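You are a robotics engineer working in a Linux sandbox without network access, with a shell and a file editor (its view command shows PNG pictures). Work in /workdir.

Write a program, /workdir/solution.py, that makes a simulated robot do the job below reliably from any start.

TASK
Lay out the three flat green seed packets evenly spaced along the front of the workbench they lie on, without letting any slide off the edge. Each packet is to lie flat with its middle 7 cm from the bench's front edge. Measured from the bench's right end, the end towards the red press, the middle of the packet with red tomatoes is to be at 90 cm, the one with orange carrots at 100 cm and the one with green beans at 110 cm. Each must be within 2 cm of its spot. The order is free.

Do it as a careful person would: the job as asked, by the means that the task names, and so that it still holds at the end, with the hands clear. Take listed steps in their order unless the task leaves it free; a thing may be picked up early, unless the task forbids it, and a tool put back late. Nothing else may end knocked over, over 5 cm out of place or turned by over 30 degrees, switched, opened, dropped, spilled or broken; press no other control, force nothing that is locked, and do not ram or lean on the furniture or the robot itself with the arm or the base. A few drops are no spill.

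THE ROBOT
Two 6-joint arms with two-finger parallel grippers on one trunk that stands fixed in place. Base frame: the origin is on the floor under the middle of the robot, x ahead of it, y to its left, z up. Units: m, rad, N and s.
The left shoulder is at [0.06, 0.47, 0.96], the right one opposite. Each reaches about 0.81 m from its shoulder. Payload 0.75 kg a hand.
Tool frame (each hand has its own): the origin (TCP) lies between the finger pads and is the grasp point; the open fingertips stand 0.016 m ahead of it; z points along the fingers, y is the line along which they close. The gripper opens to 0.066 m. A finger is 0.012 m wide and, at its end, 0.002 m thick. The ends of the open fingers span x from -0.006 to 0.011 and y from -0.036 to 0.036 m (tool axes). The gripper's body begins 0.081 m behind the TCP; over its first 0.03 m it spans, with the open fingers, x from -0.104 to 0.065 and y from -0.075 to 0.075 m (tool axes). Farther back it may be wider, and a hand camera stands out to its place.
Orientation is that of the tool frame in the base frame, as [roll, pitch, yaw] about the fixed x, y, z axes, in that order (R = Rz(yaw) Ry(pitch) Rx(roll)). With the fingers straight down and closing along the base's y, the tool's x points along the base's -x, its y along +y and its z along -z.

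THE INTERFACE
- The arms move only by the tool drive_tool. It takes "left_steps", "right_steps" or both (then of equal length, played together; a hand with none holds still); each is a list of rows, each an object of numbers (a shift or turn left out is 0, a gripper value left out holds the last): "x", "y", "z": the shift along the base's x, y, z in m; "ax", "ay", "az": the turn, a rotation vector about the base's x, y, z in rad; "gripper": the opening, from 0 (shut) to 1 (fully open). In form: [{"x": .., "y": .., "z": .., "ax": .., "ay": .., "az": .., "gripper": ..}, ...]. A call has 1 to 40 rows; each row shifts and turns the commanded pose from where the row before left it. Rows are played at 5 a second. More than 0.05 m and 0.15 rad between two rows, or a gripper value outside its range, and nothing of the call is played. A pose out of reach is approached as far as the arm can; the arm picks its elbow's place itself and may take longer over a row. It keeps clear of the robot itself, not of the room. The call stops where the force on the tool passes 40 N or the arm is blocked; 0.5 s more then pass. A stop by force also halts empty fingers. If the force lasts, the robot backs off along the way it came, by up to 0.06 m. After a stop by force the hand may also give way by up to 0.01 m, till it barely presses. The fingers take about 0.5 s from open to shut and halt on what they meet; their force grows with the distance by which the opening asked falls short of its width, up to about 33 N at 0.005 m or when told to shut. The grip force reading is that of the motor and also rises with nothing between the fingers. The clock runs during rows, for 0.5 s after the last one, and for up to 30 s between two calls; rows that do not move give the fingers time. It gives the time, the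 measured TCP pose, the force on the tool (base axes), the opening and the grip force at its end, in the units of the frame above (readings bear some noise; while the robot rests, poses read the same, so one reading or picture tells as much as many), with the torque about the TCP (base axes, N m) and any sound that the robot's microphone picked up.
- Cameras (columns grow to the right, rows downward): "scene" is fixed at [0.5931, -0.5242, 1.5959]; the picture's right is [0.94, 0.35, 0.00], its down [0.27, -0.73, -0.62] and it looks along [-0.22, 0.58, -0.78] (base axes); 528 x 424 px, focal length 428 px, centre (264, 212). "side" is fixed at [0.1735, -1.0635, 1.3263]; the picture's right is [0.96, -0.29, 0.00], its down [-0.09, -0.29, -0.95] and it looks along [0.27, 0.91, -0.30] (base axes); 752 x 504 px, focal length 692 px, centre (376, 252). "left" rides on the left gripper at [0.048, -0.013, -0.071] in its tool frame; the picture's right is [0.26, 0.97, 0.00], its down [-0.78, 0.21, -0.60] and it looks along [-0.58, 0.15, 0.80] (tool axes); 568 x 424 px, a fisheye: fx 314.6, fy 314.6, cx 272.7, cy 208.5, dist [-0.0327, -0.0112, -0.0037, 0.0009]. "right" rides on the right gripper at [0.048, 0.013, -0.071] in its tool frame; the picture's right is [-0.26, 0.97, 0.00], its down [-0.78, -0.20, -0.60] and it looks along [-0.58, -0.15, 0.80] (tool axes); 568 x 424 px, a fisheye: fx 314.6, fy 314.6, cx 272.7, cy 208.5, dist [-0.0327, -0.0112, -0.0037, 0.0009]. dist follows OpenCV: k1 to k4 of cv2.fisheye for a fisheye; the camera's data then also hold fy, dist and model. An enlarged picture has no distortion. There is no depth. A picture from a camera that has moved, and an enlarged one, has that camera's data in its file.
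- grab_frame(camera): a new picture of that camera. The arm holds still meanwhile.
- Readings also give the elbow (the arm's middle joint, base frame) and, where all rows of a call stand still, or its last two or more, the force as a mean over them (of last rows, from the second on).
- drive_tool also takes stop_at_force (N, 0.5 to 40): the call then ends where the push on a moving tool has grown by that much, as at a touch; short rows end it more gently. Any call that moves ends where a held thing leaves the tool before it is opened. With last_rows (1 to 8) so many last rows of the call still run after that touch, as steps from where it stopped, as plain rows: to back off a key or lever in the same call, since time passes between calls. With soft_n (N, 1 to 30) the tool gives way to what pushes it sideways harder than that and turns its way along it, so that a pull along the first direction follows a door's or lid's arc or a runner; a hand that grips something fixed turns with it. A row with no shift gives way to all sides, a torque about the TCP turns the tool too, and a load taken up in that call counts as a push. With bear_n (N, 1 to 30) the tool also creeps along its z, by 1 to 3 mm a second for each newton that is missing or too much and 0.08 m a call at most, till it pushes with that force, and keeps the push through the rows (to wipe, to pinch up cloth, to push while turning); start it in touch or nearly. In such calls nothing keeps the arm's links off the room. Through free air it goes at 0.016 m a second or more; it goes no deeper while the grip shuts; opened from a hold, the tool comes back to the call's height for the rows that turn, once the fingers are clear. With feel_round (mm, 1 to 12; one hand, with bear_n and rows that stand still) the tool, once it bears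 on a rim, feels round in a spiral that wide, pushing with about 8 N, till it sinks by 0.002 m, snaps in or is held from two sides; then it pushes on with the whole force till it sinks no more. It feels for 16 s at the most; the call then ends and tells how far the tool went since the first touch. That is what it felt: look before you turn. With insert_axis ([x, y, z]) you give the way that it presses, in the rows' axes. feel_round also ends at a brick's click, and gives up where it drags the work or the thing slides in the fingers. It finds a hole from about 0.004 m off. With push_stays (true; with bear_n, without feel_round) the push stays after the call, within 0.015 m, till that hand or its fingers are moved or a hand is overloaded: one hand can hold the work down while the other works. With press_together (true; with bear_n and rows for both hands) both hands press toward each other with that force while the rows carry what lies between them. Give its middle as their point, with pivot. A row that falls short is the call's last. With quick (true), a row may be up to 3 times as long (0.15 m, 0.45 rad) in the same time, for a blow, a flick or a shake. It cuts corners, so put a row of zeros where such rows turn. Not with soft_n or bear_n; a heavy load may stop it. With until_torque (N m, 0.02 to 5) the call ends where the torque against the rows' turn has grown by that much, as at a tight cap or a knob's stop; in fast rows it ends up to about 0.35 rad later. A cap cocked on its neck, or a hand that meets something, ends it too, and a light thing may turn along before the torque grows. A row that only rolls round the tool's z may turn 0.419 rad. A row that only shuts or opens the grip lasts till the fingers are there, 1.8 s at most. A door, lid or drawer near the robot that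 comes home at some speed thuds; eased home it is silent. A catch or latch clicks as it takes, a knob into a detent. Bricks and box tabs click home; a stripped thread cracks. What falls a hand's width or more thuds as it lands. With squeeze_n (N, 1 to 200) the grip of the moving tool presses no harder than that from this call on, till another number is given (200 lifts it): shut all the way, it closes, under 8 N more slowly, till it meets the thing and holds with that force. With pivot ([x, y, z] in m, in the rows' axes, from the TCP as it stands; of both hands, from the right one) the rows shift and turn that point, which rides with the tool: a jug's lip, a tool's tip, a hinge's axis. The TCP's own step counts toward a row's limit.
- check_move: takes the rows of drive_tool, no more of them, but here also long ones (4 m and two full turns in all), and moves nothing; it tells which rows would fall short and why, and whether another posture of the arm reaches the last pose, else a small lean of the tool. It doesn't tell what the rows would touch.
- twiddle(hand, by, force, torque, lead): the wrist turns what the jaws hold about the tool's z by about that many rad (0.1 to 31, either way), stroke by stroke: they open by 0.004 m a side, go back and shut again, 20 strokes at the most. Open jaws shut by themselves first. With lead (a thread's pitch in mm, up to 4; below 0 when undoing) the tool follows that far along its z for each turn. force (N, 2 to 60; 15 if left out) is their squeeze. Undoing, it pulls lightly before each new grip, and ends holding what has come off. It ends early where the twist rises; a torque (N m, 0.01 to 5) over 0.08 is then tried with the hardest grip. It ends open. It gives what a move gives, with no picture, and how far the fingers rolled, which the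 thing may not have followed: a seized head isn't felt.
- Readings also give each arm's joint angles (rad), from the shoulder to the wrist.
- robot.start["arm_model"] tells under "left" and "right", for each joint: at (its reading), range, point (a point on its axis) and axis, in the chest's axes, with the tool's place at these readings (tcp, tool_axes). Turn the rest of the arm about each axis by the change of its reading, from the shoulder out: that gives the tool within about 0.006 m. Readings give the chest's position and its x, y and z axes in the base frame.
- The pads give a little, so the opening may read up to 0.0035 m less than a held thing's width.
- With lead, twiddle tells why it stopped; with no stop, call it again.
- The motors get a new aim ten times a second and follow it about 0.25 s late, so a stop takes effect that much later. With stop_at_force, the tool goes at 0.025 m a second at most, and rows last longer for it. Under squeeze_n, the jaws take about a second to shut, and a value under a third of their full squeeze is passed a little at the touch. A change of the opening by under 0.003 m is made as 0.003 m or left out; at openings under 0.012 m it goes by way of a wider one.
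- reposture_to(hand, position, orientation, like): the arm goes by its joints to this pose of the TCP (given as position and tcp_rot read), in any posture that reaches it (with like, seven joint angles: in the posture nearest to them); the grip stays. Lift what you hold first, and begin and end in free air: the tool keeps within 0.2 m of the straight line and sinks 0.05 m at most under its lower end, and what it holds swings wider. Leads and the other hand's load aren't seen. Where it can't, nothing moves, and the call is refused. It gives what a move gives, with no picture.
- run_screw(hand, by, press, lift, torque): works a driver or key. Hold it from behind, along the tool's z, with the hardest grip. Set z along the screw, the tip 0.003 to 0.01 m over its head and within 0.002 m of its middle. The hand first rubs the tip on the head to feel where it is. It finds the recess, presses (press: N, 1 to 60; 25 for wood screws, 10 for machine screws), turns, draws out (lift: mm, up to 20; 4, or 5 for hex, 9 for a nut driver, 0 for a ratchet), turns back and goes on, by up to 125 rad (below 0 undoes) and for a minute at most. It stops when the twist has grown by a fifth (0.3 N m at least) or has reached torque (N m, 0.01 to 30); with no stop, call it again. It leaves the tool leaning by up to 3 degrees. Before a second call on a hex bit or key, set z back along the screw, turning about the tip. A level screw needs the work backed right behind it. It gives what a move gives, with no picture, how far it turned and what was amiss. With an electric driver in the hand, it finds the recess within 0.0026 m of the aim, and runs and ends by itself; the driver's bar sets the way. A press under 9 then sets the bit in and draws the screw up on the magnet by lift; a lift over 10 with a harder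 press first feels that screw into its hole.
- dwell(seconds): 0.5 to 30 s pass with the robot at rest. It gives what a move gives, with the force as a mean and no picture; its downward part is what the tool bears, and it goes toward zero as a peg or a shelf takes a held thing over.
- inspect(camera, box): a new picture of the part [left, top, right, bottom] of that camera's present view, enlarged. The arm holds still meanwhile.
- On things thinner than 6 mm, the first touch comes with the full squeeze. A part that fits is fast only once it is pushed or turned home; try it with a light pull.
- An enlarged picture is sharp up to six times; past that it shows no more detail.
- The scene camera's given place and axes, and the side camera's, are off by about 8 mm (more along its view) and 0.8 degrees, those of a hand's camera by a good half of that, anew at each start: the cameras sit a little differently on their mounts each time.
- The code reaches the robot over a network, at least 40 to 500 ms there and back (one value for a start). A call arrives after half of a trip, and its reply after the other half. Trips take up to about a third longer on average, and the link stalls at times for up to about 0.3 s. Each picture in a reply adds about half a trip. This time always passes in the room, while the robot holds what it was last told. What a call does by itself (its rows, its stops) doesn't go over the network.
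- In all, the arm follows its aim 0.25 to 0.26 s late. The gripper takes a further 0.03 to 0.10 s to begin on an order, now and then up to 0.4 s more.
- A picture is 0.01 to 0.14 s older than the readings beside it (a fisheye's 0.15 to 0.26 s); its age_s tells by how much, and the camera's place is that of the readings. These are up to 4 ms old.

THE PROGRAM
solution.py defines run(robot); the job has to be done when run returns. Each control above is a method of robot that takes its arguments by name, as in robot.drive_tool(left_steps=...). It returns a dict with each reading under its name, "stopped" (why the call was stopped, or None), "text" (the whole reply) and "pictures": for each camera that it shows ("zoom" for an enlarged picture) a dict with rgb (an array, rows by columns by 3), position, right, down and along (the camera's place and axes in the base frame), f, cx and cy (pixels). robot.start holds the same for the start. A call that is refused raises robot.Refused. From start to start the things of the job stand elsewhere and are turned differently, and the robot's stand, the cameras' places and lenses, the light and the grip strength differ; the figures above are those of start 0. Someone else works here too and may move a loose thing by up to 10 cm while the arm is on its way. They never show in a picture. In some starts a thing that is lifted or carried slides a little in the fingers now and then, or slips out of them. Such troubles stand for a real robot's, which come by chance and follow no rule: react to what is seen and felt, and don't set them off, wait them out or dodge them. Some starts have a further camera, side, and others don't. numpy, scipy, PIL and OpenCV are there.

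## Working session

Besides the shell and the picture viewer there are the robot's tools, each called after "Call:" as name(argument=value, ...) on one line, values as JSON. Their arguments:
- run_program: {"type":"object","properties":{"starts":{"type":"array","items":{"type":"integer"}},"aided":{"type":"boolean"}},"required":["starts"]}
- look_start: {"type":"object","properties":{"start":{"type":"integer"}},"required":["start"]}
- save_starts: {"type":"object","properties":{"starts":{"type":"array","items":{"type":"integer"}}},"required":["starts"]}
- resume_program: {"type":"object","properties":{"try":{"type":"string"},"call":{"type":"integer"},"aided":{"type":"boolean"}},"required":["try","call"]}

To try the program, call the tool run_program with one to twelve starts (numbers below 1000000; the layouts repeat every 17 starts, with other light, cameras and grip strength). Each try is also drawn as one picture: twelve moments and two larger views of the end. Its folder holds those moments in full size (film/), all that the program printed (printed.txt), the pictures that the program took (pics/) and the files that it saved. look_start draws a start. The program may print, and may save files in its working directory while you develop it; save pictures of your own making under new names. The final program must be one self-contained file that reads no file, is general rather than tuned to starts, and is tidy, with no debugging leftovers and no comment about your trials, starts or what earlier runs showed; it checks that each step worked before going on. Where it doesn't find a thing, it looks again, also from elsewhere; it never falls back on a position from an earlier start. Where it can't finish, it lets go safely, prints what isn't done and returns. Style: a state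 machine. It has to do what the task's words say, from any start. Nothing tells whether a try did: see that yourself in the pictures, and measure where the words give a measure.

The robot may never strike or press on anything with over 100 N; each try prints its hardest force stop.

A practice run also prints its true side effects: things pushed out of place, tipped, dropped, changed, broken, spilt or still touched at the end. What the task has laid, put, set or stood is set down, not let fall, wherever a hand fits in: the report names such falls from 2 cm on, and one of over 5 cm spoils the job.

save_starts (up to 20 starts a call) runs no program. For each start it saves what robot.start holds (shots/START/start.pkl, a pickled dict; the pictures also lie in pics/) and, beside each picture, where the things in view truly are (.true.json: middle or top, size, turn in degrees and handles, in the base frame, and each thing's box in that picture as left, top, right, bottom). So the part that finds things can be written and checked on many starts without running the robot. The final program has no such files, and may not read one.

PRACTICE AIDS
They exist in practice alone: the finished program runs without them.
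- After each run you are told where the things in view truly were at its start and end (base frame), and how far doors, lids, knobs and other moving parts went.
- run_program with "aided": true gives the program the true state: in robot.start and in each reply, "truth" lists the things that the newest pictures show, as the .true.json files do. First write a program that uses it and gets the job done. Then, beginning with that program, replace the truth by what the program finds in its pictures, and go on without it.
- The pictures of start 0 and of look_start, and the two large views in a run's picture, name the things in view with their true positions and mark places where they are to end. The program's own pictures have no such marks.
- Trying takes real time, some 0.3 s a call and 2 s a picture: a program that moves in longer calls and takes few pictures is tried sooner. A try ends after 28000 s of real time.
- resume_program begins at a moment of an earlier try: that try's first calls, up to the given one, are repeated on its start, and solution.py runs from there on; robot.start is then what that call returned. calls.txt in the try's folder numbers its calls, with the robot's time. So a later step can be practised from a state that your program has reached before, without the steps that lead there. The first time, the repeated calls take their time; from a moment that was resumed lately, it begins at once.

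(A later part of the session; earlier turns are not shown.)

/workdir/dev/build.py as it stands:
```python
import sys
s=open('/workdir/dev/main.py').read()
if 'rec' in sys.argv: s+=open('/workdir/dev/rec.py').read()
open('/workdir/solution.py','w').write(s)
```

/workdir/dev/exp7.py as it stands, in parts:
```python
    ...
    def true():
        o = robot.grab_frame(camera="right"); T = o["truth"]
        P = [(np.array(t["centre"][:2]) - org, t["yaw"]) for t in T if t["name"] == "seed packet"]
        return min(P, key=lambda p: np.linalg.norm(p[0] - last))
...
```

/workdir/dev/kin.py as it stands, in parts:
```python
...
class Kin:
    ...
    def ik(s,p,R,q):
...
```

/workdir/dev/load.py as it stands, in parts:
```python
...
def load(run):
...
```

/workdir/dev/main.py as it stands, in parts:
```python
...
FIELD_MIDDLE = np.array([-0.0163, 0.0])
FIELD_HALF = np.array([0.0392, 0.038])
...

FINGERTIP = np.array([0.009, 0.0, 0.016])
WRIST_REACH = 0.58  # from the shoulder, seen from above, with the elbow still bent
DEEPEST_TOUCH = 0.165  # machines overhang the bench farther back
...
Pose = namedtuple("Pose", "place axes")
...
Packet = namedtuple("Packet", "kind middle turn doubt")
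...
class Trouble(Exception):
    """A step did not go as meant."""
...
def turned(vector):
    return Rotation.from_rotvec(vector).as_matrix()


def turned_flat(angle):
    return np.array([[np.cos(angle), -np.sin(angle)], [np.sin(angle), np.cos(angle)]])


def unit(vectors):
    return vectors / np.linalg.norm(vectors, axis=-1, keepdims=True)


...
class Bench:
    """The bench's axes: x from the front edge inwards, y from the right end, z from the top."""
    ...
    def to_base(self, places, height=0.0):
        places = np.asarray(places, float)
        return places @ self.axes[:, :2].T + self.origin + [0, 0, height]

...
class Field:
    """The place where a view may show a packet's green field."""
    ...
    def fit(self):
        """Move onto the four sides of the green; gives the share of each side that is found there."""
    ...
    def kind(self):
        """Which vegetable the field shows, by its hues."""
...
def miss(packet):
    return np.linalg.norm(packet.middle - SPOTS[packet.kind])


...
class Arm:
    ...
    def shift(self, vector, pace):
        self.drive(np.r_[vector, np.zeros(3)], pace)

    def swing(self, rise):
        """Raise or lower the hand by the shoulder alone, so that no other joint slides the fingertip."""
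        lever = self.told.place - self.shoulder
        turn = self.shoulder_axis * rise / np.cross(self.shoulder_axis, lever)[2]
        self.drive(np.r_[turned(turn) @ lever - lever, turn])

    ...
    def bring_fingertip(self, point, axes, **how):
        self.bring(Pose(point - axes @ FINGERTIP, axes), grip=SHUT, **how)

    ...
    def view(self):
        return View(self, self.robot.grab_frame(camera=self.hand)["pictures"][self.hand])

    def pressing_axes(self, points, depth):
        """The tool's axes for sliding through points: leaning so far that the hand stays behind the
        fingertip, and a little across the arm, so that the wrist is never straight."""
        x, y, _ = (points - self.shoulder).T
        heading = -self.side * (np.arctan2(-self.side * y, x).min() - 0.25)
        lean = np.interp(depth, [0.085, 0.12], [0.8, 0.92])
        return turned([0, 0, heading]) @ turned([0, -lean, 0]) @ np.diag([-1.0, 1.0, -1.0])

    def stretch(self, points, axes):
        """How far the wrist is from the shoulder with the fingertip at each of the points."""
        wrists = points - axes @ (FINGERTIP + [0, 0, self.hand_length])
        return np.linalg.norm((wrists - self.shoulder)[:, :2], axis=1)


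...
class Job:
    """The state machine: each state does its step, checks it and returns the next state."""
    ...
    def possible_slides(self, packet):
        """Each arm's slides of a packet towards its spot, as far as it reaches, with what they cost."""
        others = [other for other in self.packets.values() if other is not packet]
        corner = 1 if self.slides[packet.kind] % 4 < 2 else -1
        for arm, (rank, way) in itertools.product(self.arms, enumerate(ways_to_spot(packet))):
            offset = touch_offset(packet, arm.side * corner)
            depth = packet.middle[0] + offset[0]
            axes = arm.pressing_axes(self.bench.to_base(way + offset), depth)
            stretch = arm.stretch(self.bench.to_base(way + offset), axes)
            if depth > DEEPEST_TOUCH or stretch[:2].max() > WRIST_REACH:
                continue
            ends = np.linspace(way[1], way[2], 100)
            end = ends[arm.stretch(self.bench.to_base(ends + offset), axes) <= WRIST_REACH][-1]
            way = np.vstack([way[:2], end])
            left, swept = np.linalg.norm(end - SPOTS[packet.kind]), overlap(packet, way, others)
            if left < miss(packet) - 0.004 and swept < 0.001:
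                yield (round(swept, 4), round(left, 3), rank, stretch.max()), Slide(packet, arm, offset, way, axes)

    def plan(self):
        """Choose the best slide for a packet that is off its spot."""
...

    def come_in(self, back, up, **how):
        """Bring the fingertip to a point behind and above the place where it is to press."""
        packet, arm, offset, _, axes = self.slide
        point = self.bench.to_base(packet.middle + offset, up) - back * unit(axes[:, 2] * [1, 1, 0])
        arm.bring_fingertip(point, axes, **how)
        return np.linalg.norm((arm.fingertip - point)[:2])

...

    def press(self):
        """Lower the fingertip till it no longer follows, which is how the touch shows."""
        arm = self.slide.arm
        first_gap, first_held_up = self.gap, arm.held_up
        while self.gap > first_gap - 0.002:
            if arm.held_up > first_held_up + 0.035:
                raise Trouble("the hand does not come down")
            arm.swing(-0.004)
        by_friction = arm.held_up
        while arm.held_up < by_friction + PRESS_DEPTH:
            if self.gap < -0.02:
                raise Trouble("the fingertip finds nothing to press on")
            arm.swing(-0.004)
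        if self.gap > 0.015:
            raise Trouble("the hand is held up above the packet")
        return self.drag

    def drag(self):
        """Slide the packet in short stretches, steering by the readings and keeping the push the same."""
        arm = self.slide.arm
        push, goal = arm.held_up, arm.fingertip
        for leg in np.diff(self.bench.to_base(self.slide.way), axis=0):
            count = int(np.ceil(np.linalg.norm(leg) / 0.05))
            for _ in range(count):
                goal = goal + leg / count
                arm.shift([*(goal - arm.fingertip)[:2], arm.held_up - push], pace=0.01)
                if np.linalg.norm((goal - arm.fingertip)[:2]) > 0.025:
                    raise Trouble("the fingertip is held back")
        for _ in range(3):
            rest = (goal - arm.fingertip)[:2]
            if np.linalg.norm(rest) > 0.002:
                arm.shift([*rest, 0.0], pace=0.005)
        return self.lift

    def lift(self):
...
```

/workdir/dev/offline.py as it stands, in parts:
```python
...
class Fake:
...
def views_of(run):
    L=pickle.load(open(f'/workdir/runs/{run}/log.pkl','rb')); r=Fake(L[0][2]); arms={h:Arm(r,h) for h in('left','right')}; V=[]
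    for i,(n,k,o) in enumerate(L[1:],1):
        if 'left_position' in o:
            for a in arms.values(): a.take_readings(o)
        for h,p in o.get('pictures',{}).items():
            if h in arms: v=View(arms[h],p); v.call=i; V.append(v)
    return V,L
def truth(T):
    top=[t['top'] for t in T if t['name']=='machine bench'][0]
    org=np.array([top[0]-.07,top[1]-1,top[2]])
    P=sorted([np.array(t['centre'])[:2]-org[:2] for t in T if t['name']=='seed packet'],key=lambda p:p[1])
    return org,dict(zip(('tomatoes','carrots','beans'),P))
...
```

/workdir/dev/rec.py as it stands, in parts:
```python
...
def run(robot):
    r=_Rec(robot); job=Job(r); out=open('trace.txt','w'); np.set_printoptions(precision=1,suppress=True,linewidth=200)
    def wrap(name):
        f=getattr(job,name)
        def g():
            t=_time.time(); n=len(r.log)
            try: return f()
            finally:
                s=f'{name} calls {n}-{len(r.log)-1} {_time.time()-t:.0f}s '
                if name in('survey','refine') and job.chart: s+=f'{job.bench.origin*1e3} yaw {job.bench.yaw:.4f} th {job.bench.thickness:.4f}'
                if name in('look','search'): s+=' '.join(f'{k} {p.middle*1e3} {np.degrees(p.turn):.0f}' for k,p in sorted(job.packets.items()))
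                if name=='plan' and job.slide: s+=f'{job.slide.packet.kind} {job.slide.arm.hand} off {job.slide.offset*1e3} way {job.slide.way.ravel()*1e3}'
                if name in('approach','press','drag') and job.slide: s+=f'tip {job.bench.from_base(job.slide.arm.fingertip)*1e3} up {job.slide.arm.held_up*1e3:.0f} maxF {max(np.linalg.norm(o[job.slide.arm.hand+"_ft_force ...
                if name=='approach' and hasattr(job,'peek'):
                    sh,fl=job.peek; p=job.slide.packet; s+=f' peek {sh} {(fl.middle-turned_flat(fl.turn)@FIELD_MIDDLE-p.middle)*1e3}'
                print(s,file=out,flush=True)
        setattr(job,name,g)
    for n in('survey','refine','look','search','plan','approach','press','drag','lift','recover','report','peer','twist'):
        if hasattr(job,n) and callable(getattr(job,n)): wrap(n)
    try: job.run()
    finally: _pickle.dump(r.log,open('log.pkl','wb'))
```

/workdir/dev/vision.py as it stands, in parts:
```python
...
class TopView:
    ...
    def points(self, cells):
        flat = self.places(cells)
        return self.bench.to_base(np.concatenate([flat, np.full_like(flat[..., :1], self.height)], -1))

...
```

View /tmp/s.png

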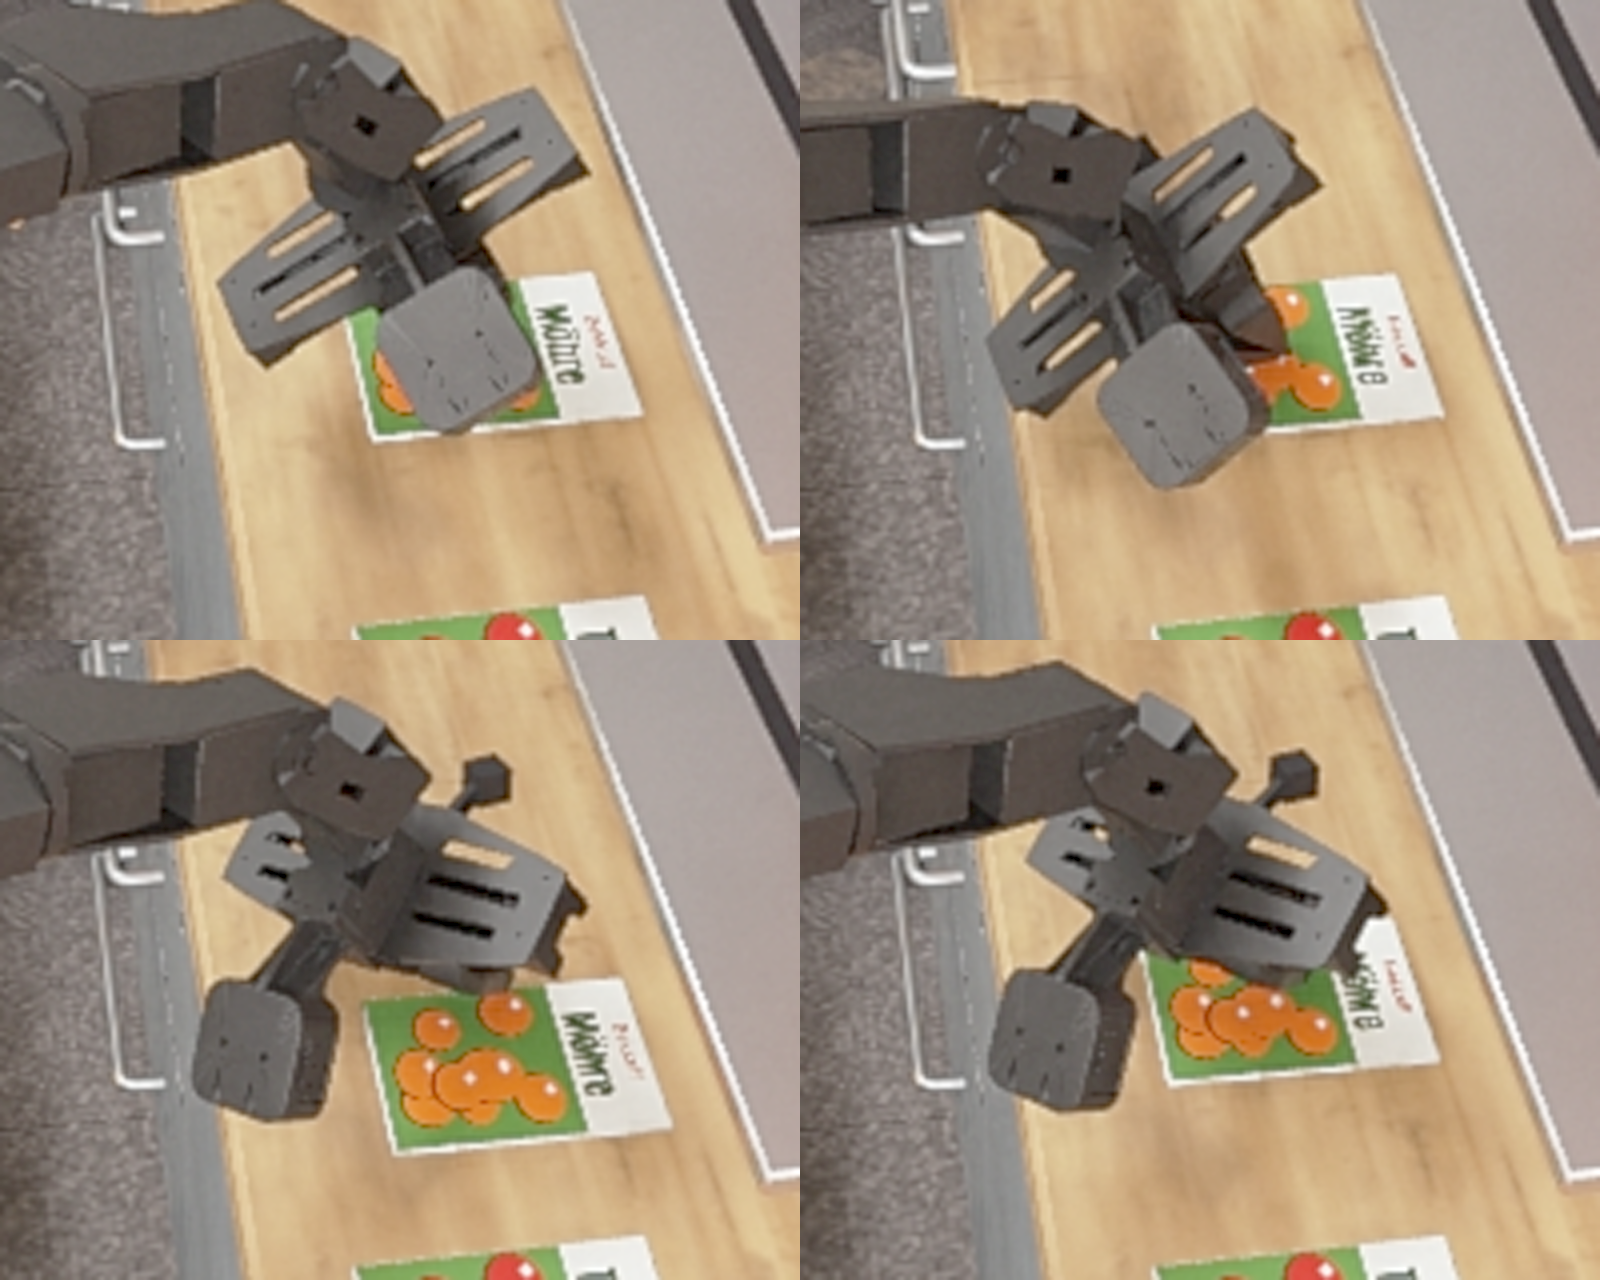

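```bash
cd /workdir && cp dev/main.py dev/main_v1.py && python3 - <<'E'
import re
p='/workdir/dev/main.py'; s=open(p).read()
def rep(a,b):
    global s
    assert s.count(a)==1,a
    s=s.replace(a,b)
rep('''FINGERTIP = np.array([0.009, 0.0, 0.016])
WRIST_REACH = 0.58 ''','''FINGERTIP = np.array([0.0, 0.0, 0.017])
LEAN = 0.72  # of the pressing hand; leaning much more, the fingertip loses its grip on paper
WRIST_REACH = 0.585 ''')
a=s.index('    def pressing_axes'); b=s.index('    def stretch')
s=s[:a]+'''    def pressing_axes(self, points):
        """The tool's axes for sliding through points. Rolled on its side and leaning back, the hand stays
        behind the fingertip; near the shoulder it stands across the arm, so that the wrist is never straight."""
        x, y, _ = (points - self.shoulder).T
        across = np.interp(np.hypot(x, y), [0.6, 0.7], [0.25, 0.0])
        heading = -self.side * (np.arctan2(-self.side * y, x) - across).min()
        return turned([0, 0, heading]) @ turned([0, np.pi - LEAN, 0]) @ turned([0, 0, self.side * np.pi / 2])

'''+s[b:]
rep("axes = arm.pressing_axes(self.bench.to_base(way + offset), depth)","axes = arm.pressing_axes(self.bench.to_base(way + offset))")
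open(p,'w').write(s)
E
cat > /tmp/a.py <<'E'
import sys; sys.path.insert(0,'/workdir/dev')
from offline import *
import json
from kin import Kin
np.set_printoptions(precision=2,suppress=True,linewidth=200)
print(np.allclose(turned([0,np.pi-.72,0]),turned([0,-.72,0])@np.diag([-1,1,-1])))
V,L=views_of('012_start13')
bench=Bench([.53,-1.02,.86])
tiles=[]
for hand,y in(('right',.8),('left',1.25)):
    v=[v for v in V if v.arm.hand==hand and v.call>=32][0]; arm=v.arm; arm.flaws*=0
    img=v.rgb.astype(np.uint8).copy()
    mid=np.array([.06,y]); axes=arm.pressing_axes(bench.to_base([mid,[.06,1-(1-y)/2]]))
    for (back,up),col in(((.05,.05),(255,0,0)),((.06,.065),(0,255,255)),((.04,.07),(255,0,255))):
        tip=bench.to_base(mid,up)-back*unit(axes[:,2]*[1,1,0]); place=tip-axes@FINGERTIP
        cam=Pose(place+axes@arm.mount.place,axes@arm.mount.axes)
        c=np.array([[1,1],[-1,1],[-1,-1],[1,-1],[1,1]])*FIELD_HALF
        P=np.vstack([np.linspace(a,b,10) for a,b in zip(c,c[1:])])
        r=unit((bench.to_base(mid+P)-cam.place)@cam.axes); o=np.hypot(r[:,0],r[:,1]); an=np.arctan2(o,r[:,2])
        px=r[:,:2]*(an*np.polyval([*v.dist[::-1],1],an**2)/o)[:,None]*v.focal+v.centre
        cv2.polylines(img,[px.astype(np.int32)],False,col,1); print(hand,back,up,px.min(0),px.max(0))
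    tiles.append(img)
cv2.imwrite('/tmp/s.png',np.hstack(tiles)[...,::-1])
E
python3 /tmp/a.py
```

```text
TrueTraceback (most recent call last):
  File "/tmp/a.py", line 7, in <module>
    V,L=views_of('012_start13')
        ~~~~~~~~^^^^^^^^^^^^^^^
  File "/workdir/dev/offline.py", line 8, in views_of
    L=pickle.load(open(f'/workdir/runs/{run}/log.pkl','rb')); r=Fake(L[0][2]); arms={h:Arm(r,h) for h in('left','right')}; V=[]
                  ~~~~^^^^^^^^^^^^^^^^^^^^^^^^^^^^^^^^^^^^^
FileNotFoundError: [Errno 2] No such file or directory: '/workdir/runs/012_start13/log.pkl'
```

View /tmp/s.png

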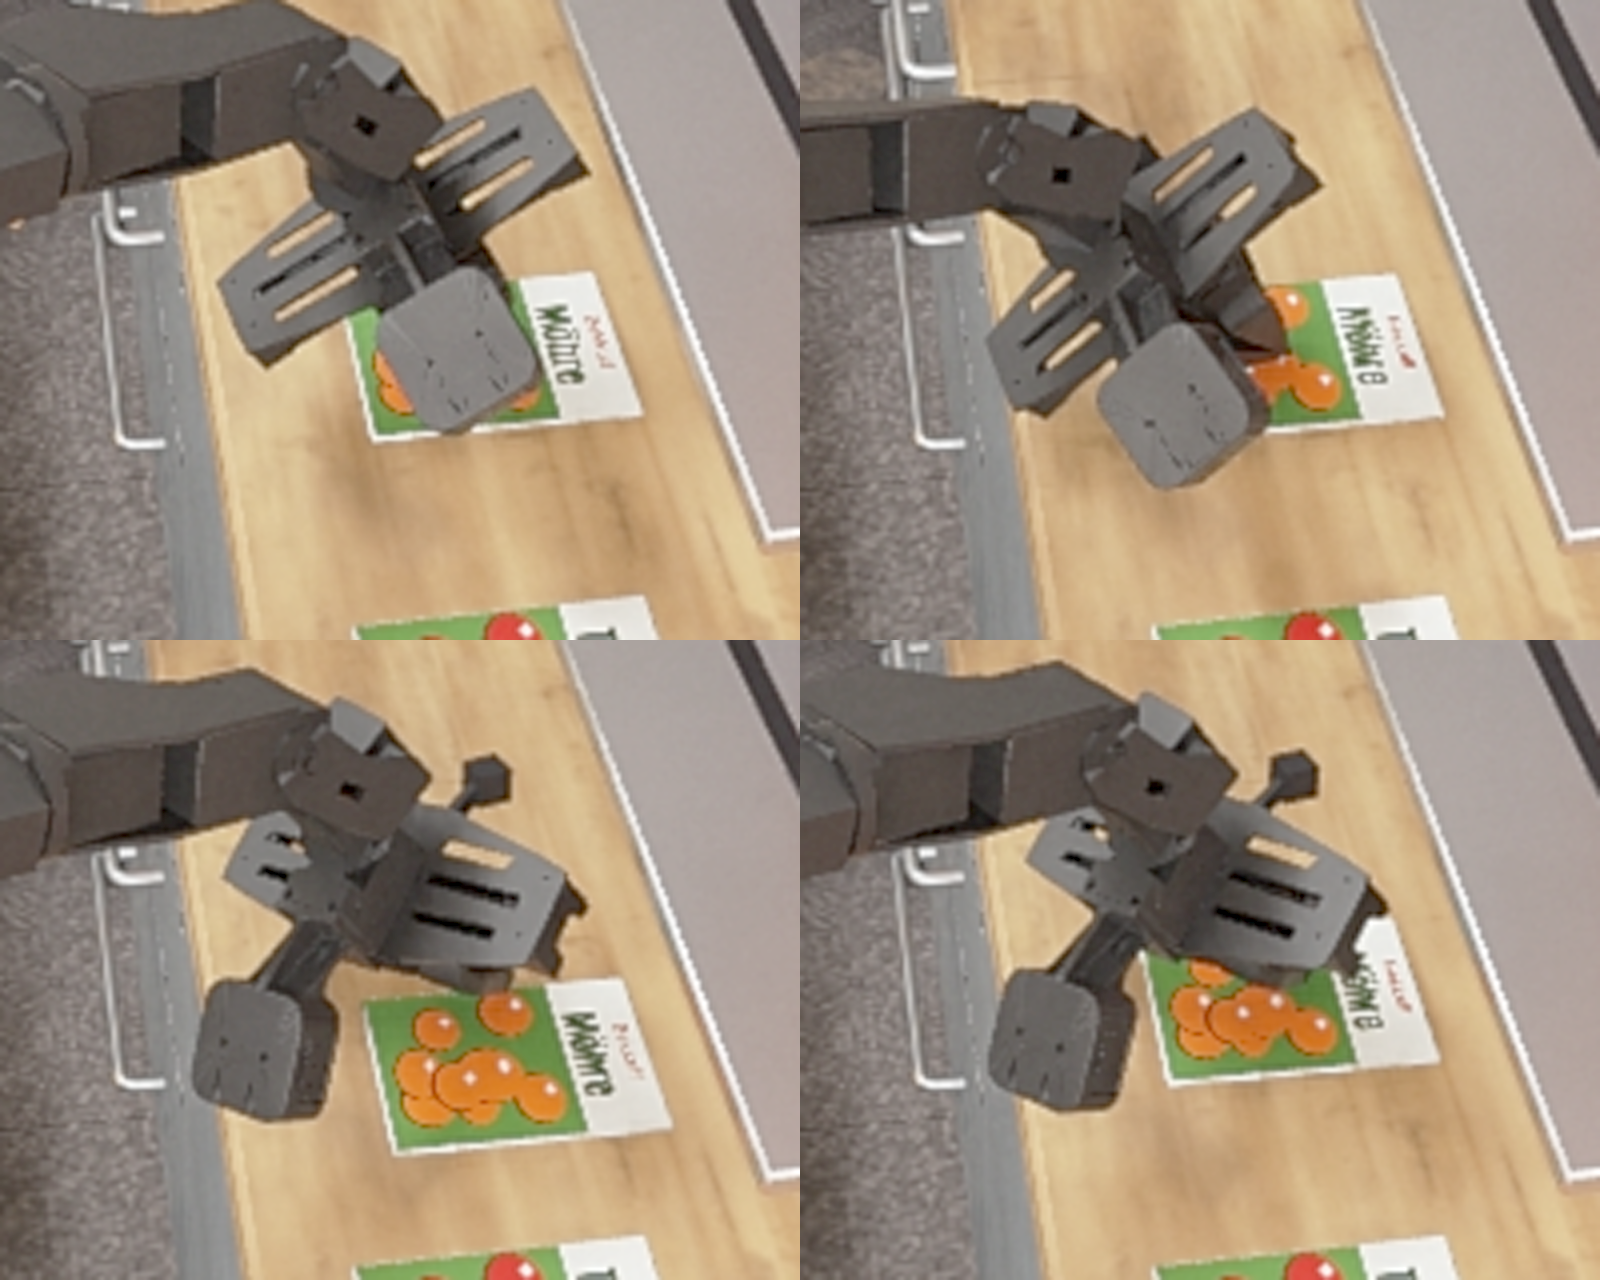

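```bash
cd /workdir && sed -i "s/012_start13/009_start13/; s/v.call>=32\]\[0\]/v.call>=24][0]/" /tmp/a.py && python3 /tmp/a.py
```

```text
True
right 0.05 0.05 [203.24  34.75] [329.02 185.36]
right 0.06 0.065 [212.91  31.11] [328.34 167.79]
right 0.04 0.07 [240.06  23.13] [368.22 169.51]
left 0.05 0.05 [214.33  36.57] [341.71 185.91]
left 0.06 0.065 [215.13  32.74] [332.12 168.26]
left 0.04 0.07 [177.    25.03] [305.07 169.96]
```

View /tmp/s.png

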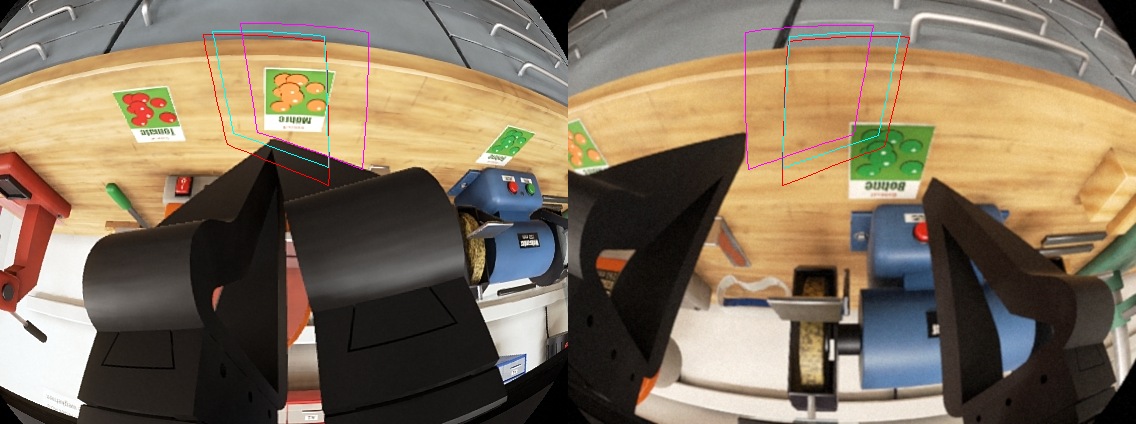

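```bash
cd /workdir && cat runs/009_start1/trace.txt runs/009_start5/trace.txt | cut -c1-170
```

```text
survey calls 1-18 41s [ 488.2 -921.1  859.9] yaw 0.0043 th 0.0355
refine calls 19-24 22s [ 488.  -920.6  859.2] yaw 0.0042 th 0.0359
look calls 25-28 13s beans [ 107.7 1266.6] 0 carrots [ 64.3 881.6] -0 tomatoes [ 79.4 730.6] -0
plan calls 29-28 0s beans left off [-30.  -0.] way [ 107.7 1266.6   70.  1228.9   70.  1100. ]
approach calls 29-32 8s tip [  71.7 1268.1   23.1] up 1 maxF 14 peek [1. 1. 1. 1.] [ 2.  -0.4]
press calls 33-40 12s tip [  72.  1269.1    2.5] up 13 maxF 14
drag calls 41-45 14s tip [  35.2 1103.9    3. ] up 13 maxF 18
lift calls 46-48 5s 
look calls 49-52 7s beans [  70.8 1098.3] -2 carrots [ 64.3 881.8] 0 tomatoes [ 79.3 730.7] -0
plan calls 53-52 0s carrots left off [-30.  -0.] way [  64.3  881.8   70.   887.5   70.  1000. ]
approach calls 53-56 9s tip [ 29.6 883.4  19.1] up -3 maxF 25 peek [1.  1.  0.9 1. ] [ 1.8 -3.4]
press calls 57-63 10s tip [ 30.1 883.8   4.2] up 10 maxF 25
drag calls 64-67 11s tip [  36.9 1001.4    3.2] up 10 maxF 22
lift calls 68-70 5s 
look calls 71-74 7s beans [  70.8 1098.2] -2 carrots [  71.7 1002.5] 1 tomatoes [ 79.5 730.6] -0
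plan calls 75-74 0s tomatoes right off [-30.  -0.] way [ 79.5 730.6  70.  740.1  70.  900. ]
approach calls 75-78 9s tip [ 45.1 727.9  20.5] up -2 maxF 16 peek [0.  1.  0.8 1. ] [6.7 2.9]
press calls 79-85 10s tip [ 47.1 728.4   6.3] up 12 maxF 16
drag calls 86-90 14s tip [ 38.5 897.3   5.5] up 12 maxF 24
lift calls 91-93 5s 
look calls 94-97 7s beans [  70.8 1098.3] -2 carrots [  71.9 1002.3] 0 tomatoes [ 71.1 902.2] 2
plan calls 98-97 0s 
report calls 98-97 0s 
survey calls 1-18 43s [ 547.3 -966.5  858.3] yaw 0.0139 th 0.0386
refine calls 19-24 21s [ 545.5 -966.2  859. ] yaw 0.0137 th 0.0366
look calls 25-28 13s beans [  54.7 1266.6] -0 carrots [ 59.2 863. ] 0 tomatoes [ 53.3 680.7] -0
plan calls 29-28 0s beans left off [-24.7   0. ] way [  54.7 1266.6   70.  1251.3   70.  1100. ]
approach calls 29-32 9s tip [  24.8 1267.7   23. ] up 1 maxF 14 peek [1. 1. 1. 1.] [-0.9 -0.1]
press calls 33-41 13s tip [  25.5 1269.     0.1] up 14 maxF 15
drag calls 42-46 14s tip [  40.7 1102.7    0.7] up 14 maxF 20
lift calls 47-49 6s 
look calls 50-53 7s beans [  71.2 1096.7] -2 carrots [ 59.1 863.1] 0 tomatoes [ 53.1 680.8] -0
plan calls 54-53 0s carrots right off [-29.1  -0. ] way [ 59.1 863.1  59.1 989.1  66.2 996.2]
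approach calls 54-57 8s tip [ 25.9 862.   19.7] up -3 maxF 20 peek [0.9 1.  0.8 1. ] [3.9 2.3]
press calls 58-64 11s tip [ 26.8 861.    3.9] up 10 maxF 20
drag calls 65-71 17s tip [ 32.4 997.3   3.9] up 9 maxF 33
lift calls 72-74 6s 
look calls 75-78 8s beans [  71.3 1096.6] -2 carrots [ 67.4 998.4] 1 tomatoes [ 53.3 680.7] -0
plan calls 79-78 0s tomatoes right off [-23.3  -0. ] way [ 53.3 680.7  70.  697.4  70.  900. ]
approach calls 79-82 9s tip [ 24.7 679.8  21. ] up -1 maxF 15 peek [0.9 1.  0.9 1. ] [2.1 0.1]
press calls 83-89 10s tip [ 25.3 678.7   3.7] up 10 maxF 15
drag calls 90-95 17s tip [ 41.9 897.9   3.8] up 9 maxF 25
lift calls 96-98 5s 
look calls 99-102 7s beans [  71.3 1096.8] -2 carrots [ 67.2 998.4] 1 tomatoes [ 70.5 901.7] 1
plan calls 103-102 0s 
report calls 103-102 0s 
```

```bash
cd /workdir && python3 - <<'E'
p='/workdir/dev/main.py'; s=open(p).read()
def rep(a,b):
    global s
    assert s.count(a)==1,a
    s=s.replace(a,b)
a=s.index('    def come_in'); b=s.index('    def press(self)')
s=s[:a]+'''    def come_in(self, place, back, up, aside=0.0, **how):
        """Bring the fingertip behind and above a place on the bench, and aside so that it hides none of it."""
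        axes = self.slide.axes
        point = self.bench.to_base(place, up) - back * unit(axes[:, 2] * [1, 1, 0]) - aside * axes[:, 0]
        self.slide.arm.bring_fingertip(point, axes, **how)

    def approach(self):
        """Bring the shut fingers up to the packet, low down, and see that it still lies there."""
        packet, arm = self.slide[:2]
        expected = packet.middle + turned_flat(packet.turn) @ FIELD_MIDDLE
        self.come_in(expected, back=0.13, up=0.075)
        self.come_in(expected, back=0.05, up=0.055, aside=0.012, pace=0.015, rest=3)
        field = Field(arm.view(), self.bench, expected, packet.turn)
        shares = field.fit()
        self.peek = shares, field
        if shares.mean() < 0.5 or np.linalg.norm(field.middle - expected) > 0.016:
            raise Trouble(f"the packet with {packet.kind} no longer lies where it was seen")
        return self.hover

    def hover(self):
        """Bring the fingertip just above the place where it is to press."""
        packet, arm, offset = self.slide[:3]
        self.come_in(packet.middle + offset, back=0.0, up=0.02, pace=0.008)
        if arm.creep_to(self.bench.to_base(packet.middle + offset)) > 0.008:
            raise Trouble("the hand does not get over the packet")
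        return self.press

'''+s[b:]
rep('''        for _ in range(3):
            rest = (goal - arm.fingertip)[:2]
            if np.linalg.norm(rest) > 0.002:
                arm.shift([*rest, 0.0], pace=0.005)
        return self.lift
''','''        arm.creep_to(goal)
        return self.lift
''')
rep('''    def swing(self, rise):''','''    def creep_to(self, point):
        """Make up, sideways, for the little that the fingertip rests off a point; gives what is left."""
        for _ in range(3):
            rest = (point - self.fingertip)[:2]
            if 0.002 < np.linalg.norm(rest) < 0.016:
                self.shift([*rest, 0.0], pace=0.005)
        return np.linalg.norm((point - self.fingertip)[:2])

    def swing(self, rise):''')
open(p,'w').write(s)
p='/workdir/dev/rec.py'; s=open(p).read()
s=s.replace("('approach','press','drag')","('approach','hover','press','drag')").replace("'approach','press','drag','lift'","'approach','hover','press','drag','lift'")
open(p,'w').write(s)
E
python3 dev/build.py rec
cat > /tmp/b.py <<'E'
import sys; sys.path.insert(0,'/workdir/dev')
from offline import *
import json
from kin import Kin
np.set_printoptions(precision=2,suppress=True,linewidth=200)
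for i in range(17):
    st=pickle.load(open(f'/workdir/shots/{i}/start.pkl','rb'))
    T=json.load(open(glob.glob(f'/workdir/shots/{i}/pics/*scene.true.json')[0])); T=T if isinstance(T,list) else T['things']
    org,P=truth(T); job=Job(Fake(st)); job.chart=type('C',(),{'bench':Bench(org)})()
    job.packets={k:Packet(k,p,0.,0.) for k,p in P.items()}; out=[]
    while job.plan()!=job.report:
        s=job.slide; K=Kin(st,s.arm.hand); q=K.at; Q=[]
        for w in s.way:
            q,e=K.ik(job.bench.to_base(w+s.offset)-s.axes@FINGERTIP,s.axes,q if Q else np.r_[q[0],.8,1.2,0,.5,s.arm.side*1.5]); Q.append(q)
        Q=np.array(Q)
        out.append(f'{s.packet.kind[0]}{s.arm.hand[0]} st{s.arm.stretch(job.bench.to_base(s.way+s.offset),s.axes).max():.3f} q5 {np.abs(Q[:,4]).min():.2f} q6 {np.abs(Q[:,5]).max():.1f} q4 {np.abs(Q[:,3]).max():.1f}')
        job.packets[s.packet.kind]=s.packet._replace(middle=s.way[-1])
    print(i,*out,[round(miss(p)*1e3) for p in job.packets.values()],sep=' | ')
E
python3 /tmp/b.py
```

```text
0 | bl st0.451 q5 0.25 q6 0.3 q4 1.1 | cr st0.542 q5 0.40 q6 1.1 q4 0.4 | tr st0.490 q5 0.28 q6 0.4 q4 1.0 | [0, 0, 0]
1 | bl st0.430 q5 0.27 q6 0.3 q4 1.2 | cl st0.553 q5 0.38 q6 0.8 q4 0.6 | tr st0.522 q5 0.30 q6 0.5 q4 0.9 | [0, 0, 0]
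2 | bl st0.437 q5 0.25 q6 0.2 q4 1.3 | cl st0.552 q5 0.38 q6 0.9 q4 0.6 | tr st0.526 q5 0.29 q6 0.5 q4 0.9 | [0, 0, 0]
3 | bl st0.515 q5 0.32 q6 0.6 q4 0.8 | cr st0.544 q5 0.41 q6 1.2 q4 0.4 | tr st0.513 q5 0.27 q6 0.4 q4 1.0 | [0, 0, 0]
4 | bl st0.483 q5 0.27 q6 0.5 q4 1.0 | cr st0.515 q5 0.32 q6 0.6 q4 0.8 | tr st0.480 q5 0.25 q6 0.1 q4 1.2 | [0, 0, 0]
5 | bl st0.496 q5 0.28 q6 0.5 q4 0.9 | cr st0.583 q5 0.38 q6 1.0 q4 0.5 | tr st0.538 q5 0.28 q6 0.5 q4 0.9 | [0, 0, 0]
6 | bl st0.429 q5 0.26 q6 0.2 q4 1.2 | cl st0.531 q5 0.38 q6 0.8 q4 0.6 | tr st0.532 q5 0.26 q6 0.5 q4 1.0 | [0, 0, 0]
7 | bl st0.478 q5 0.29 q6 0.4 q4 0.9 | cr st0.520 q5 0.34 q6 0.6 q4 0.8 | tr st0.469 q5 0.25 q6 0.2 q4 1.2 | [0, 0, 0]
8 | bl st0.435 q5 0.24 q6 0.1 q4 1.3 | cl st0.532 q5 0.38 q6 0.8 q4 0.5 | tr st0.521 q5 0.29 q6 0.5 q4 0.9 | [0, 0, 0]
9 | bl st0.491 q5 0.27 q6 0.5 q4 1.0 | cr st0.510 q5 0.35 q6 3.1 q4 2.6 | tr st0.457 q5 0.28 q6 0.4 q4 1.0 | [0, 0, 0]
10 | bl st0.516 q5 0.32 q6 0.6 q4 0.8 | cr st0.545 q5 0.39 q6 1.0 q4 0.4 | tr st0.491 q5 0.33 q6 0.7 q4 0.7 | [0, 0, 0]
11 | bl st0.482 q5 0.26 q6 0.4 q4 1.0 | cr st0.512 q5 0.37 q6 3.1 q4 2.5 | tr st0.448 q5 0.27 q6 3.1 q4 2.3 | [0, 0, 0]
12 | bl st0.488 q5 0.26 q6 0.4 q4 1.1 | cr st0.510 q5 0.36 q6 0.8 q4 0.7 | tr st0.449 q5 0.30 q6 0.5 q4 0.9 | [0, 0, 0]
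13 | bl st0.516 q5 0.38 q6 0.8 q4 0.8 | cr st0.552 q5 0.38 q6 0.8 q4 0.6 | tr st0.510 q5 0.30 q6 0.5 q4 1.0 | [0, 0, 0]
14 | bl st0.451 q5 0.26 q6 0.3 q4 1.1 | cr st0.545 q5 0.40 q6 1.1 q4 0.5 | tr st0.482 q5 0.30 q6 0.6 q4 0.8 | [0, 0, 0]
15 | bl st0.454 q5 0.25 q6 0.2 q4 1.1 | cr st0.544 q5 0.39 q6 1.0 q4 0.5 | tr st0.485 q5 0.30 q6 0.5 q4 0.9 | [0, 0, 0]
16 | bl st0.483 q5 0.30 q6 0.5 q4 1.0 | cr st0.509 q5 0.38 q6 0.8 q4 0.6 | tr st0.465 q5 0.25 q6 0.2 q4 1.2 | [0, 0, 0]
```

Call:
run_program(starts=[13,0,3,22])

```text
start 13: the program ran to its end; ended at 146 s after 97 calls; force stops 0; side effects: none; picture: runs/013_start13/film.png
truly, at the start (base frame, m): seed packet middle [0.602, -0.153, 0.861], turned -90.0 degrees; machine bench top [0.6, -0.02, 0.86], turned -90.0 degrees; seed packet middle [0.626, -0.35, 0.861], turned -90.0 degrees; seed packet middle [0.647, 0.227, 0.861], turned -90.0 degrees; wire wheel shield middle [0.667, 0.15, 1.105], turned to -0.0 degrees (shut 0.0, open 80.0); disc sander power switch middle [0.772, -0.33, 0.889], turned to -9.0 degrees (shut -9.0, open 9.0)
truly, at the end (base frame, m): seed packet middle [0.6, -0.021, 0.861], turned -89.0 degrees; machine bench top [0.6, -0.02, 0.86], turned -90.0 degrees; seed packet middle [0.598, -0.117, 0.861], turned -89.0 degrees; seed packet middle [0.601, 0.08, 0.861], turned -91.0 degrees; wire wheel shield middle [0.667, 0.15, 1.105], turned to -0.0 degrees (shut 0.0, open 80.0); bench grinder stop button middle [0.698, 0.27, 0.91], slid to -0.0 (shut 0.0, open 0.003); wire wheel middle [0.78, 0.15, 1.01], turned to 0.0 degrees (shut 0.0, open 360.0); bench grinder start button middle [0.698, 0.33, 0.91], slid to -0.0 (shut 0.0, open 0.003); sanding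 disc middle [0.83, -0.24, 1.05], turned to 0.0 degrees (shut 0.0, open 360.0); grinding wheel shield middle [0.712, 0.45, 1.159], turned to 80.0 degrees (shut 0.0, open 80.0); disc sander power switch middle [0.772, -0.33, 0.889], turned to -9.0 degrees (shut -9.0, open 9.0)
truly, parts that move: wire wheel shield turns from 0 (shut) to 80 (open) degrees: -0 at the start, -0 to -0 on the way, -0 at the end; disc sander power switch turns from -9 (shut) to 9 (open) degrees: -9 at the start, -9 to -9 on the way, -9 at the end; nail slides from 0 (shut) to 23 (open) mm: 0 at the start, 0 to 0 on the way, 0 at the end; grinding wheel shield turns from 0 (shut) to 80 (open) degrees: 80 at the start, 80 to 80 on the way, 80 at the end; bench grinder start button slides from 0 (shut) to 3 (open) mm: -0 at the start, -0 to -0 on the way, -0 at the end; bench grinder stop button slides from 0 (shut) to 3 (open) mm: -0 at the start, -0 to -0 on the way, -0 at the end; grinding wheel turns from 0 (shut) to 360 (open) degrees: 0 at the start, 0 to 0 on the way, 0 at the end; arbor press ram slides from 0 (shut) to 67 (open) mm: -0 at the start, -0 to -0 on the way, -0 at the end
Done: the packet with tomatoes is seen 4 mm from its spot.
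Done: the packet with carrots is seen 1 mm from its spot.
Done: the packet with beans is seen 2 mm from its spot.

start 0: the program ran to its end; ended at 157 s after 100 calls; force stops 0; side effects: none; picture: runs/013_start0/film.png
truly, at the start (base frame, m): seed packet middle [0.547, -0.035, 0.861], turned -90.0 degrees; machine bench top [0.55, 0.03, 0.86], turned -90.0 degrees; seed packet middle [0.562, -0.239, 0.861], turned -90.0 degrees; seed packet middle [0.537, 0.27, 0.861], turned -90.0 degrees; wire wheel shield middle [0.617, 0.2, 1.105], turned to -0.0 degrees (shut 0.0, open 80.0); bench grinder stop button middle [0.648, 0.32, 0.91], slid to -0.0 (shut 0.0, open 0.003); bench grinder start button middle [0.648, 0.38, 0.91], slid to -0.0 (shut 0.0, open 0.003); wire wheel middle [0.73, 0.2, 1.01], turned to 0.0 degrees (shut 0.0, open 360.0); grinding wheel shield middle [0.662, 0.5, 1.159], turned to 80.0 degrees (shut 0.0, open 80.0); disc sander power switch middle [0.723, -0.28, 0.889], turned to -9.0 degrees (shut -9.0, open 9.0)
truly, at the end (base frame, m): seed packet middle [0.551, 0.031, 0.861], turned -91.0 degrees; machine bench top [0.55, 0.03, 0.86], turned -90.0 degrees; seed packet middle [0.55, -0.066, 0.861], turned -88.0 degrees; seed packet middle [0.551, 0.126, 0.861], turned -91.0 degrees; wire wheel shield middle [0.617, 0.2, 1.105], turned to -0.0 degrees (shut 0.0, open 80.0); bench grinder stop button middle [0.648, 0.32, 0.91], slid to -0.0 (shut 0.0, open 0.003); wire wheel middle [0.73, 0.2, 1.01], turned to 0.0 degrees (shut 0.0, open 360.0); bench grinder start button middle [0.648, 0.38, 0.91], slid to -0.0 (shut 0.0, open 0.003); grinding wheel shield middle [0.662, 0.5, 1.159], turned to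 80.0 degrees (shut 0.0, open 80.0)
truly, parts that move: wire wheel shield turns from 0 (shut) to 80 (open) degrees: -0 at the start, -0 to -0 on the way, -0 at the end; bench grinder stop button slides from 0 (shut) to 3 (open) mm: -0 at the start, -0 to -0 on the way, -0 at the end; bench grinder start button slides from 0 (shut) to 3 (open) mm: -0 at the start, -0 to -0 on the way, -0 at the end; wire wheel turns from 0 (shut) to 360 (open) degrees: 0 at the start, 0 to 0 on the way, 0 at the end; grinding wheel shield turns from 0 (shut) to 80 (open) degrees: 80 at the start, 80 to 80 on the way, 80 at the end; disc sander power switch turns from -9 (shut) to 9 (open) degrees: -9 at the start, -9 to -9 on the way, -9 at the end; nail slides from 0 (shut) to 23 (open) mm: 0 at the start, 0 to 0 on the way, 0 at the end; grinding wheel turns from 0 (shut) to 360 (open) degrees: 0 at the start, 0 to 0 on the way, 0 at the end
Done: the packet with tomatoes is seen 4 mm from its spot.
Done: the packet with carrots is seen 2 mm from its spot.
Done: the packet with beans is seen 4 mm from its spot.

start 3: the program ran to its end; ended at 191 s after 116 calls; force stops 0; side effects: none; picture: runs/013_start3/film.png
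truly, at the start (base frame, m): seed packet middle [0.628, -0.117, 0.861], turned -90.0 degrees; machine bench top [0.6, -0.02, 0.86], turned -90.0 degrees; seed packet middle [0.583, -0.347, 0.861], turned -90.0 degrees; seed packet middle [0.592, 0.212, 0.861], turned -90.0 degrees; wire wheel shield middle [0.667, 0.15, 1.105], turned to -0.0 degrees (shut 0.0, open 80.0); bench grinder stop button middle [0.698, 0.27, 0.91], slid to -0.0 (shut 0.0, open 0.003); wire wheel middle [0.78, 0.15, 1.01], turned to 0.0 degrees (shut 0.0, open 360.0); bench grinder start button middle [0.698, 0.33, 0.91], slid to -0.0 (shut 0.0, open 0.003)
truly, at the end (base frame, m): seed packet middle [0.598, -0.019, 0.861], turned -90.0 degrees; machine bench top [0.6, -0.02, 0.86], turned -90.0 degrees; seed packet middle [0.602, -0.119, 0.861], turned -90.0 degrees; seed packet middle [0.602, 0.073, 0.861], turned -91.0 degrees; wire wheel shield middle [0.667, 0.15, 1.105], turned to -0.0 degrees (shut 0.0, open 80.0); bench grinder stop button middle [0.698, 0.27, 0.91], slid to -0.0 (shut 0.0, open 0.003); wire wheel middle [0.78, 0.15, 1.01], turned to 0.0 degrees (shut 0.0, open 360.0); bench grinder start button middle [0.698, 0.33, 0.91], slid to -0.0 (shut 0.0, open 0.003); grinding wheel shield middle [0.712, 0.45, 1.159], turned to 80.0 degrees (shut 0.0, open 80.0); sanding disc middle [0.83, -0.24, 1.05], turned to 0.0 degrees (shut 0.0, open 360.0)
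truly, parts that move: wire wheel shield turns from 0 (shut) to 80 (open) degrees: -0 at the start, -0 to -0 on the way, -0 at the end; bench grinder stop button slides from 0 (shut) to 3 (open) mm: -0 at the start, -0 to -0 on the way, -0 at the end; wire wheel turns from 0 (shut) to 360 (open) degrees: 0 at the start, 0 to 0 on the way, 0 at the end; bench grinder start button slides from 0 (shut) to 3 (open) mm: -0 at the start, -0 to -0 on the way, -0 at the end; grinding wheel shield turns from 0 (shut) to 80 (open) degrees: 80 at the start, 80 to 80 on the way, 80 at the end; grinding wheel turns from 0 (shut) to 360 (open) degrees: 0 at the start, 0 to 0 on the way, 0 at the end; arbor press ram slides from 0 (shut) to 67 (open) mm: -0 at the start, -0 to -0 on the way, -0 at the end; pressed bearing slides from 0 (shut) to 11 (open) mm: 0 at the start, 0 to 0 on the way, 0 at the end
Trouble: the fingertip is held back.
Done: the packet with tomatoes is seen 4 mm from its spot.
Done: the packet with carrots is seen 4 mm from its spot.
Done: the packet with beans is seen 4 mm from its spot.

start 22: the program ran to its end; ended at 180 s after 106 calls; force stops 1, the hardest at 40 N; side effects: none; picture: runs/013_start22/film.png
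truly, at the start (base frame, m): seed packet middle [0.589, -0.108, 0.861], turned -90.0 degrees; machine bench top [0.6, 0.03, 0.86], turned -90.0 degrees; seed packet middle [0.583, -0.29, 0.861], turned -90.0 degrees; seed packet middle [0.585, 0.295, 0.861], turned -90.0 degrees; wire wheel shield middle [0.667, 0.2, 1.105], turned to -0.0 degrees (shut 0.0, open 80.0); pressed bearing middle [0.66, -0.85, 0.91], slid to 0.0 (shut 0.0, open 0.011); bearing housing middle [0.66, -0.85, 0.882], turned -90.0 degrees; arbor press ram middle [0.74, -0.69, 1.096], slid to -0.0 (shut 0.0, open 0.067); bench grinder stop button middle [0.698, 0.32, 0.91], slid to -0.0 (shut 0.0, open 0.003)
truly, at the end (base frame, m): seed packet middle [0.598, 0.034, 0.861], turned -89.0 degrees; machine bench top [0.6, 0.03, 0.86], turned -90.0 degrees; seed packet middle [0.599, -0.066, 0.861], turned -88.0 degrees; seed packet middle [0.6, 0.125, 0.861], turned -92.0 degrees; wire wheel shield middle [0.667, 0.2, 1.105], turned to -0.0 degrees (shut 0.0, open 80.0); bench grinder stop button middle [0.698, 0.32, 0.91], slid to -0.0 (shut 0.0, open 0.003); wire wheel middle [0.78, 0.2, 1.01], turned to 0.0 degrees (shut 0.0, open 360.0); bench grinder start button middle [0.698, 0.38, 0.91], slid to -0.0 (shut 0.0, open 0.003); sanding disc middle [0.83, -0.19, 1.05], turned to 0.0 degrees (shut 0.0, open 360.0)
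truly, parts that move: wire wheel shield turns from 0 (shut) to 80 (open) degrees: -0 at the start, -0 to -0 on the way, -0 at the end; pressed bearing slides from 0 (shut) to 11 (open) mm: 0 at the start, 0 to 0 on the way, 0 at the end; arbor press ram slides from 0 (shut) to 67 (open) mm: -0 at the start, -0 to -0 on the way, -0 at the end; bench grinder stop button slides from 0 (shut) to 3 (open) mm: -0 at the start, -0 to -0 on the way, -0 at the end; grinding wheel shield turns from 0 (shut) to 80 (open) degrees: 80 at the start, 80 to 80 on the way, 80 at the end; nail slides from 0 (shut) to 23 (open) mm: 0 at the start, 0 to 0 on the way, 0 at the end; bench grinder start button slides from 0 (shut) to 3 (open) mm: -0 at the start, -0 to -0 on the way, -0 at the end; grinding wheel turns from 0 (shut) to 360 (open) degrees: 0 at the start, 0 to 0 on the way, 0 at the end
Trouble: the right arm was stopped: stopped in row 2 (right hand): the force on the tool passed its limit at 40 N (the readings are from after the stop); the commanded pose is now the measured one.
Done: the packet with tomatoes is seen 4 mm from its spot.
Done: the packet with carrots is seen 5 mm from its spot.
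Done: the packet with beans is seen 5 mm from its spot.
```

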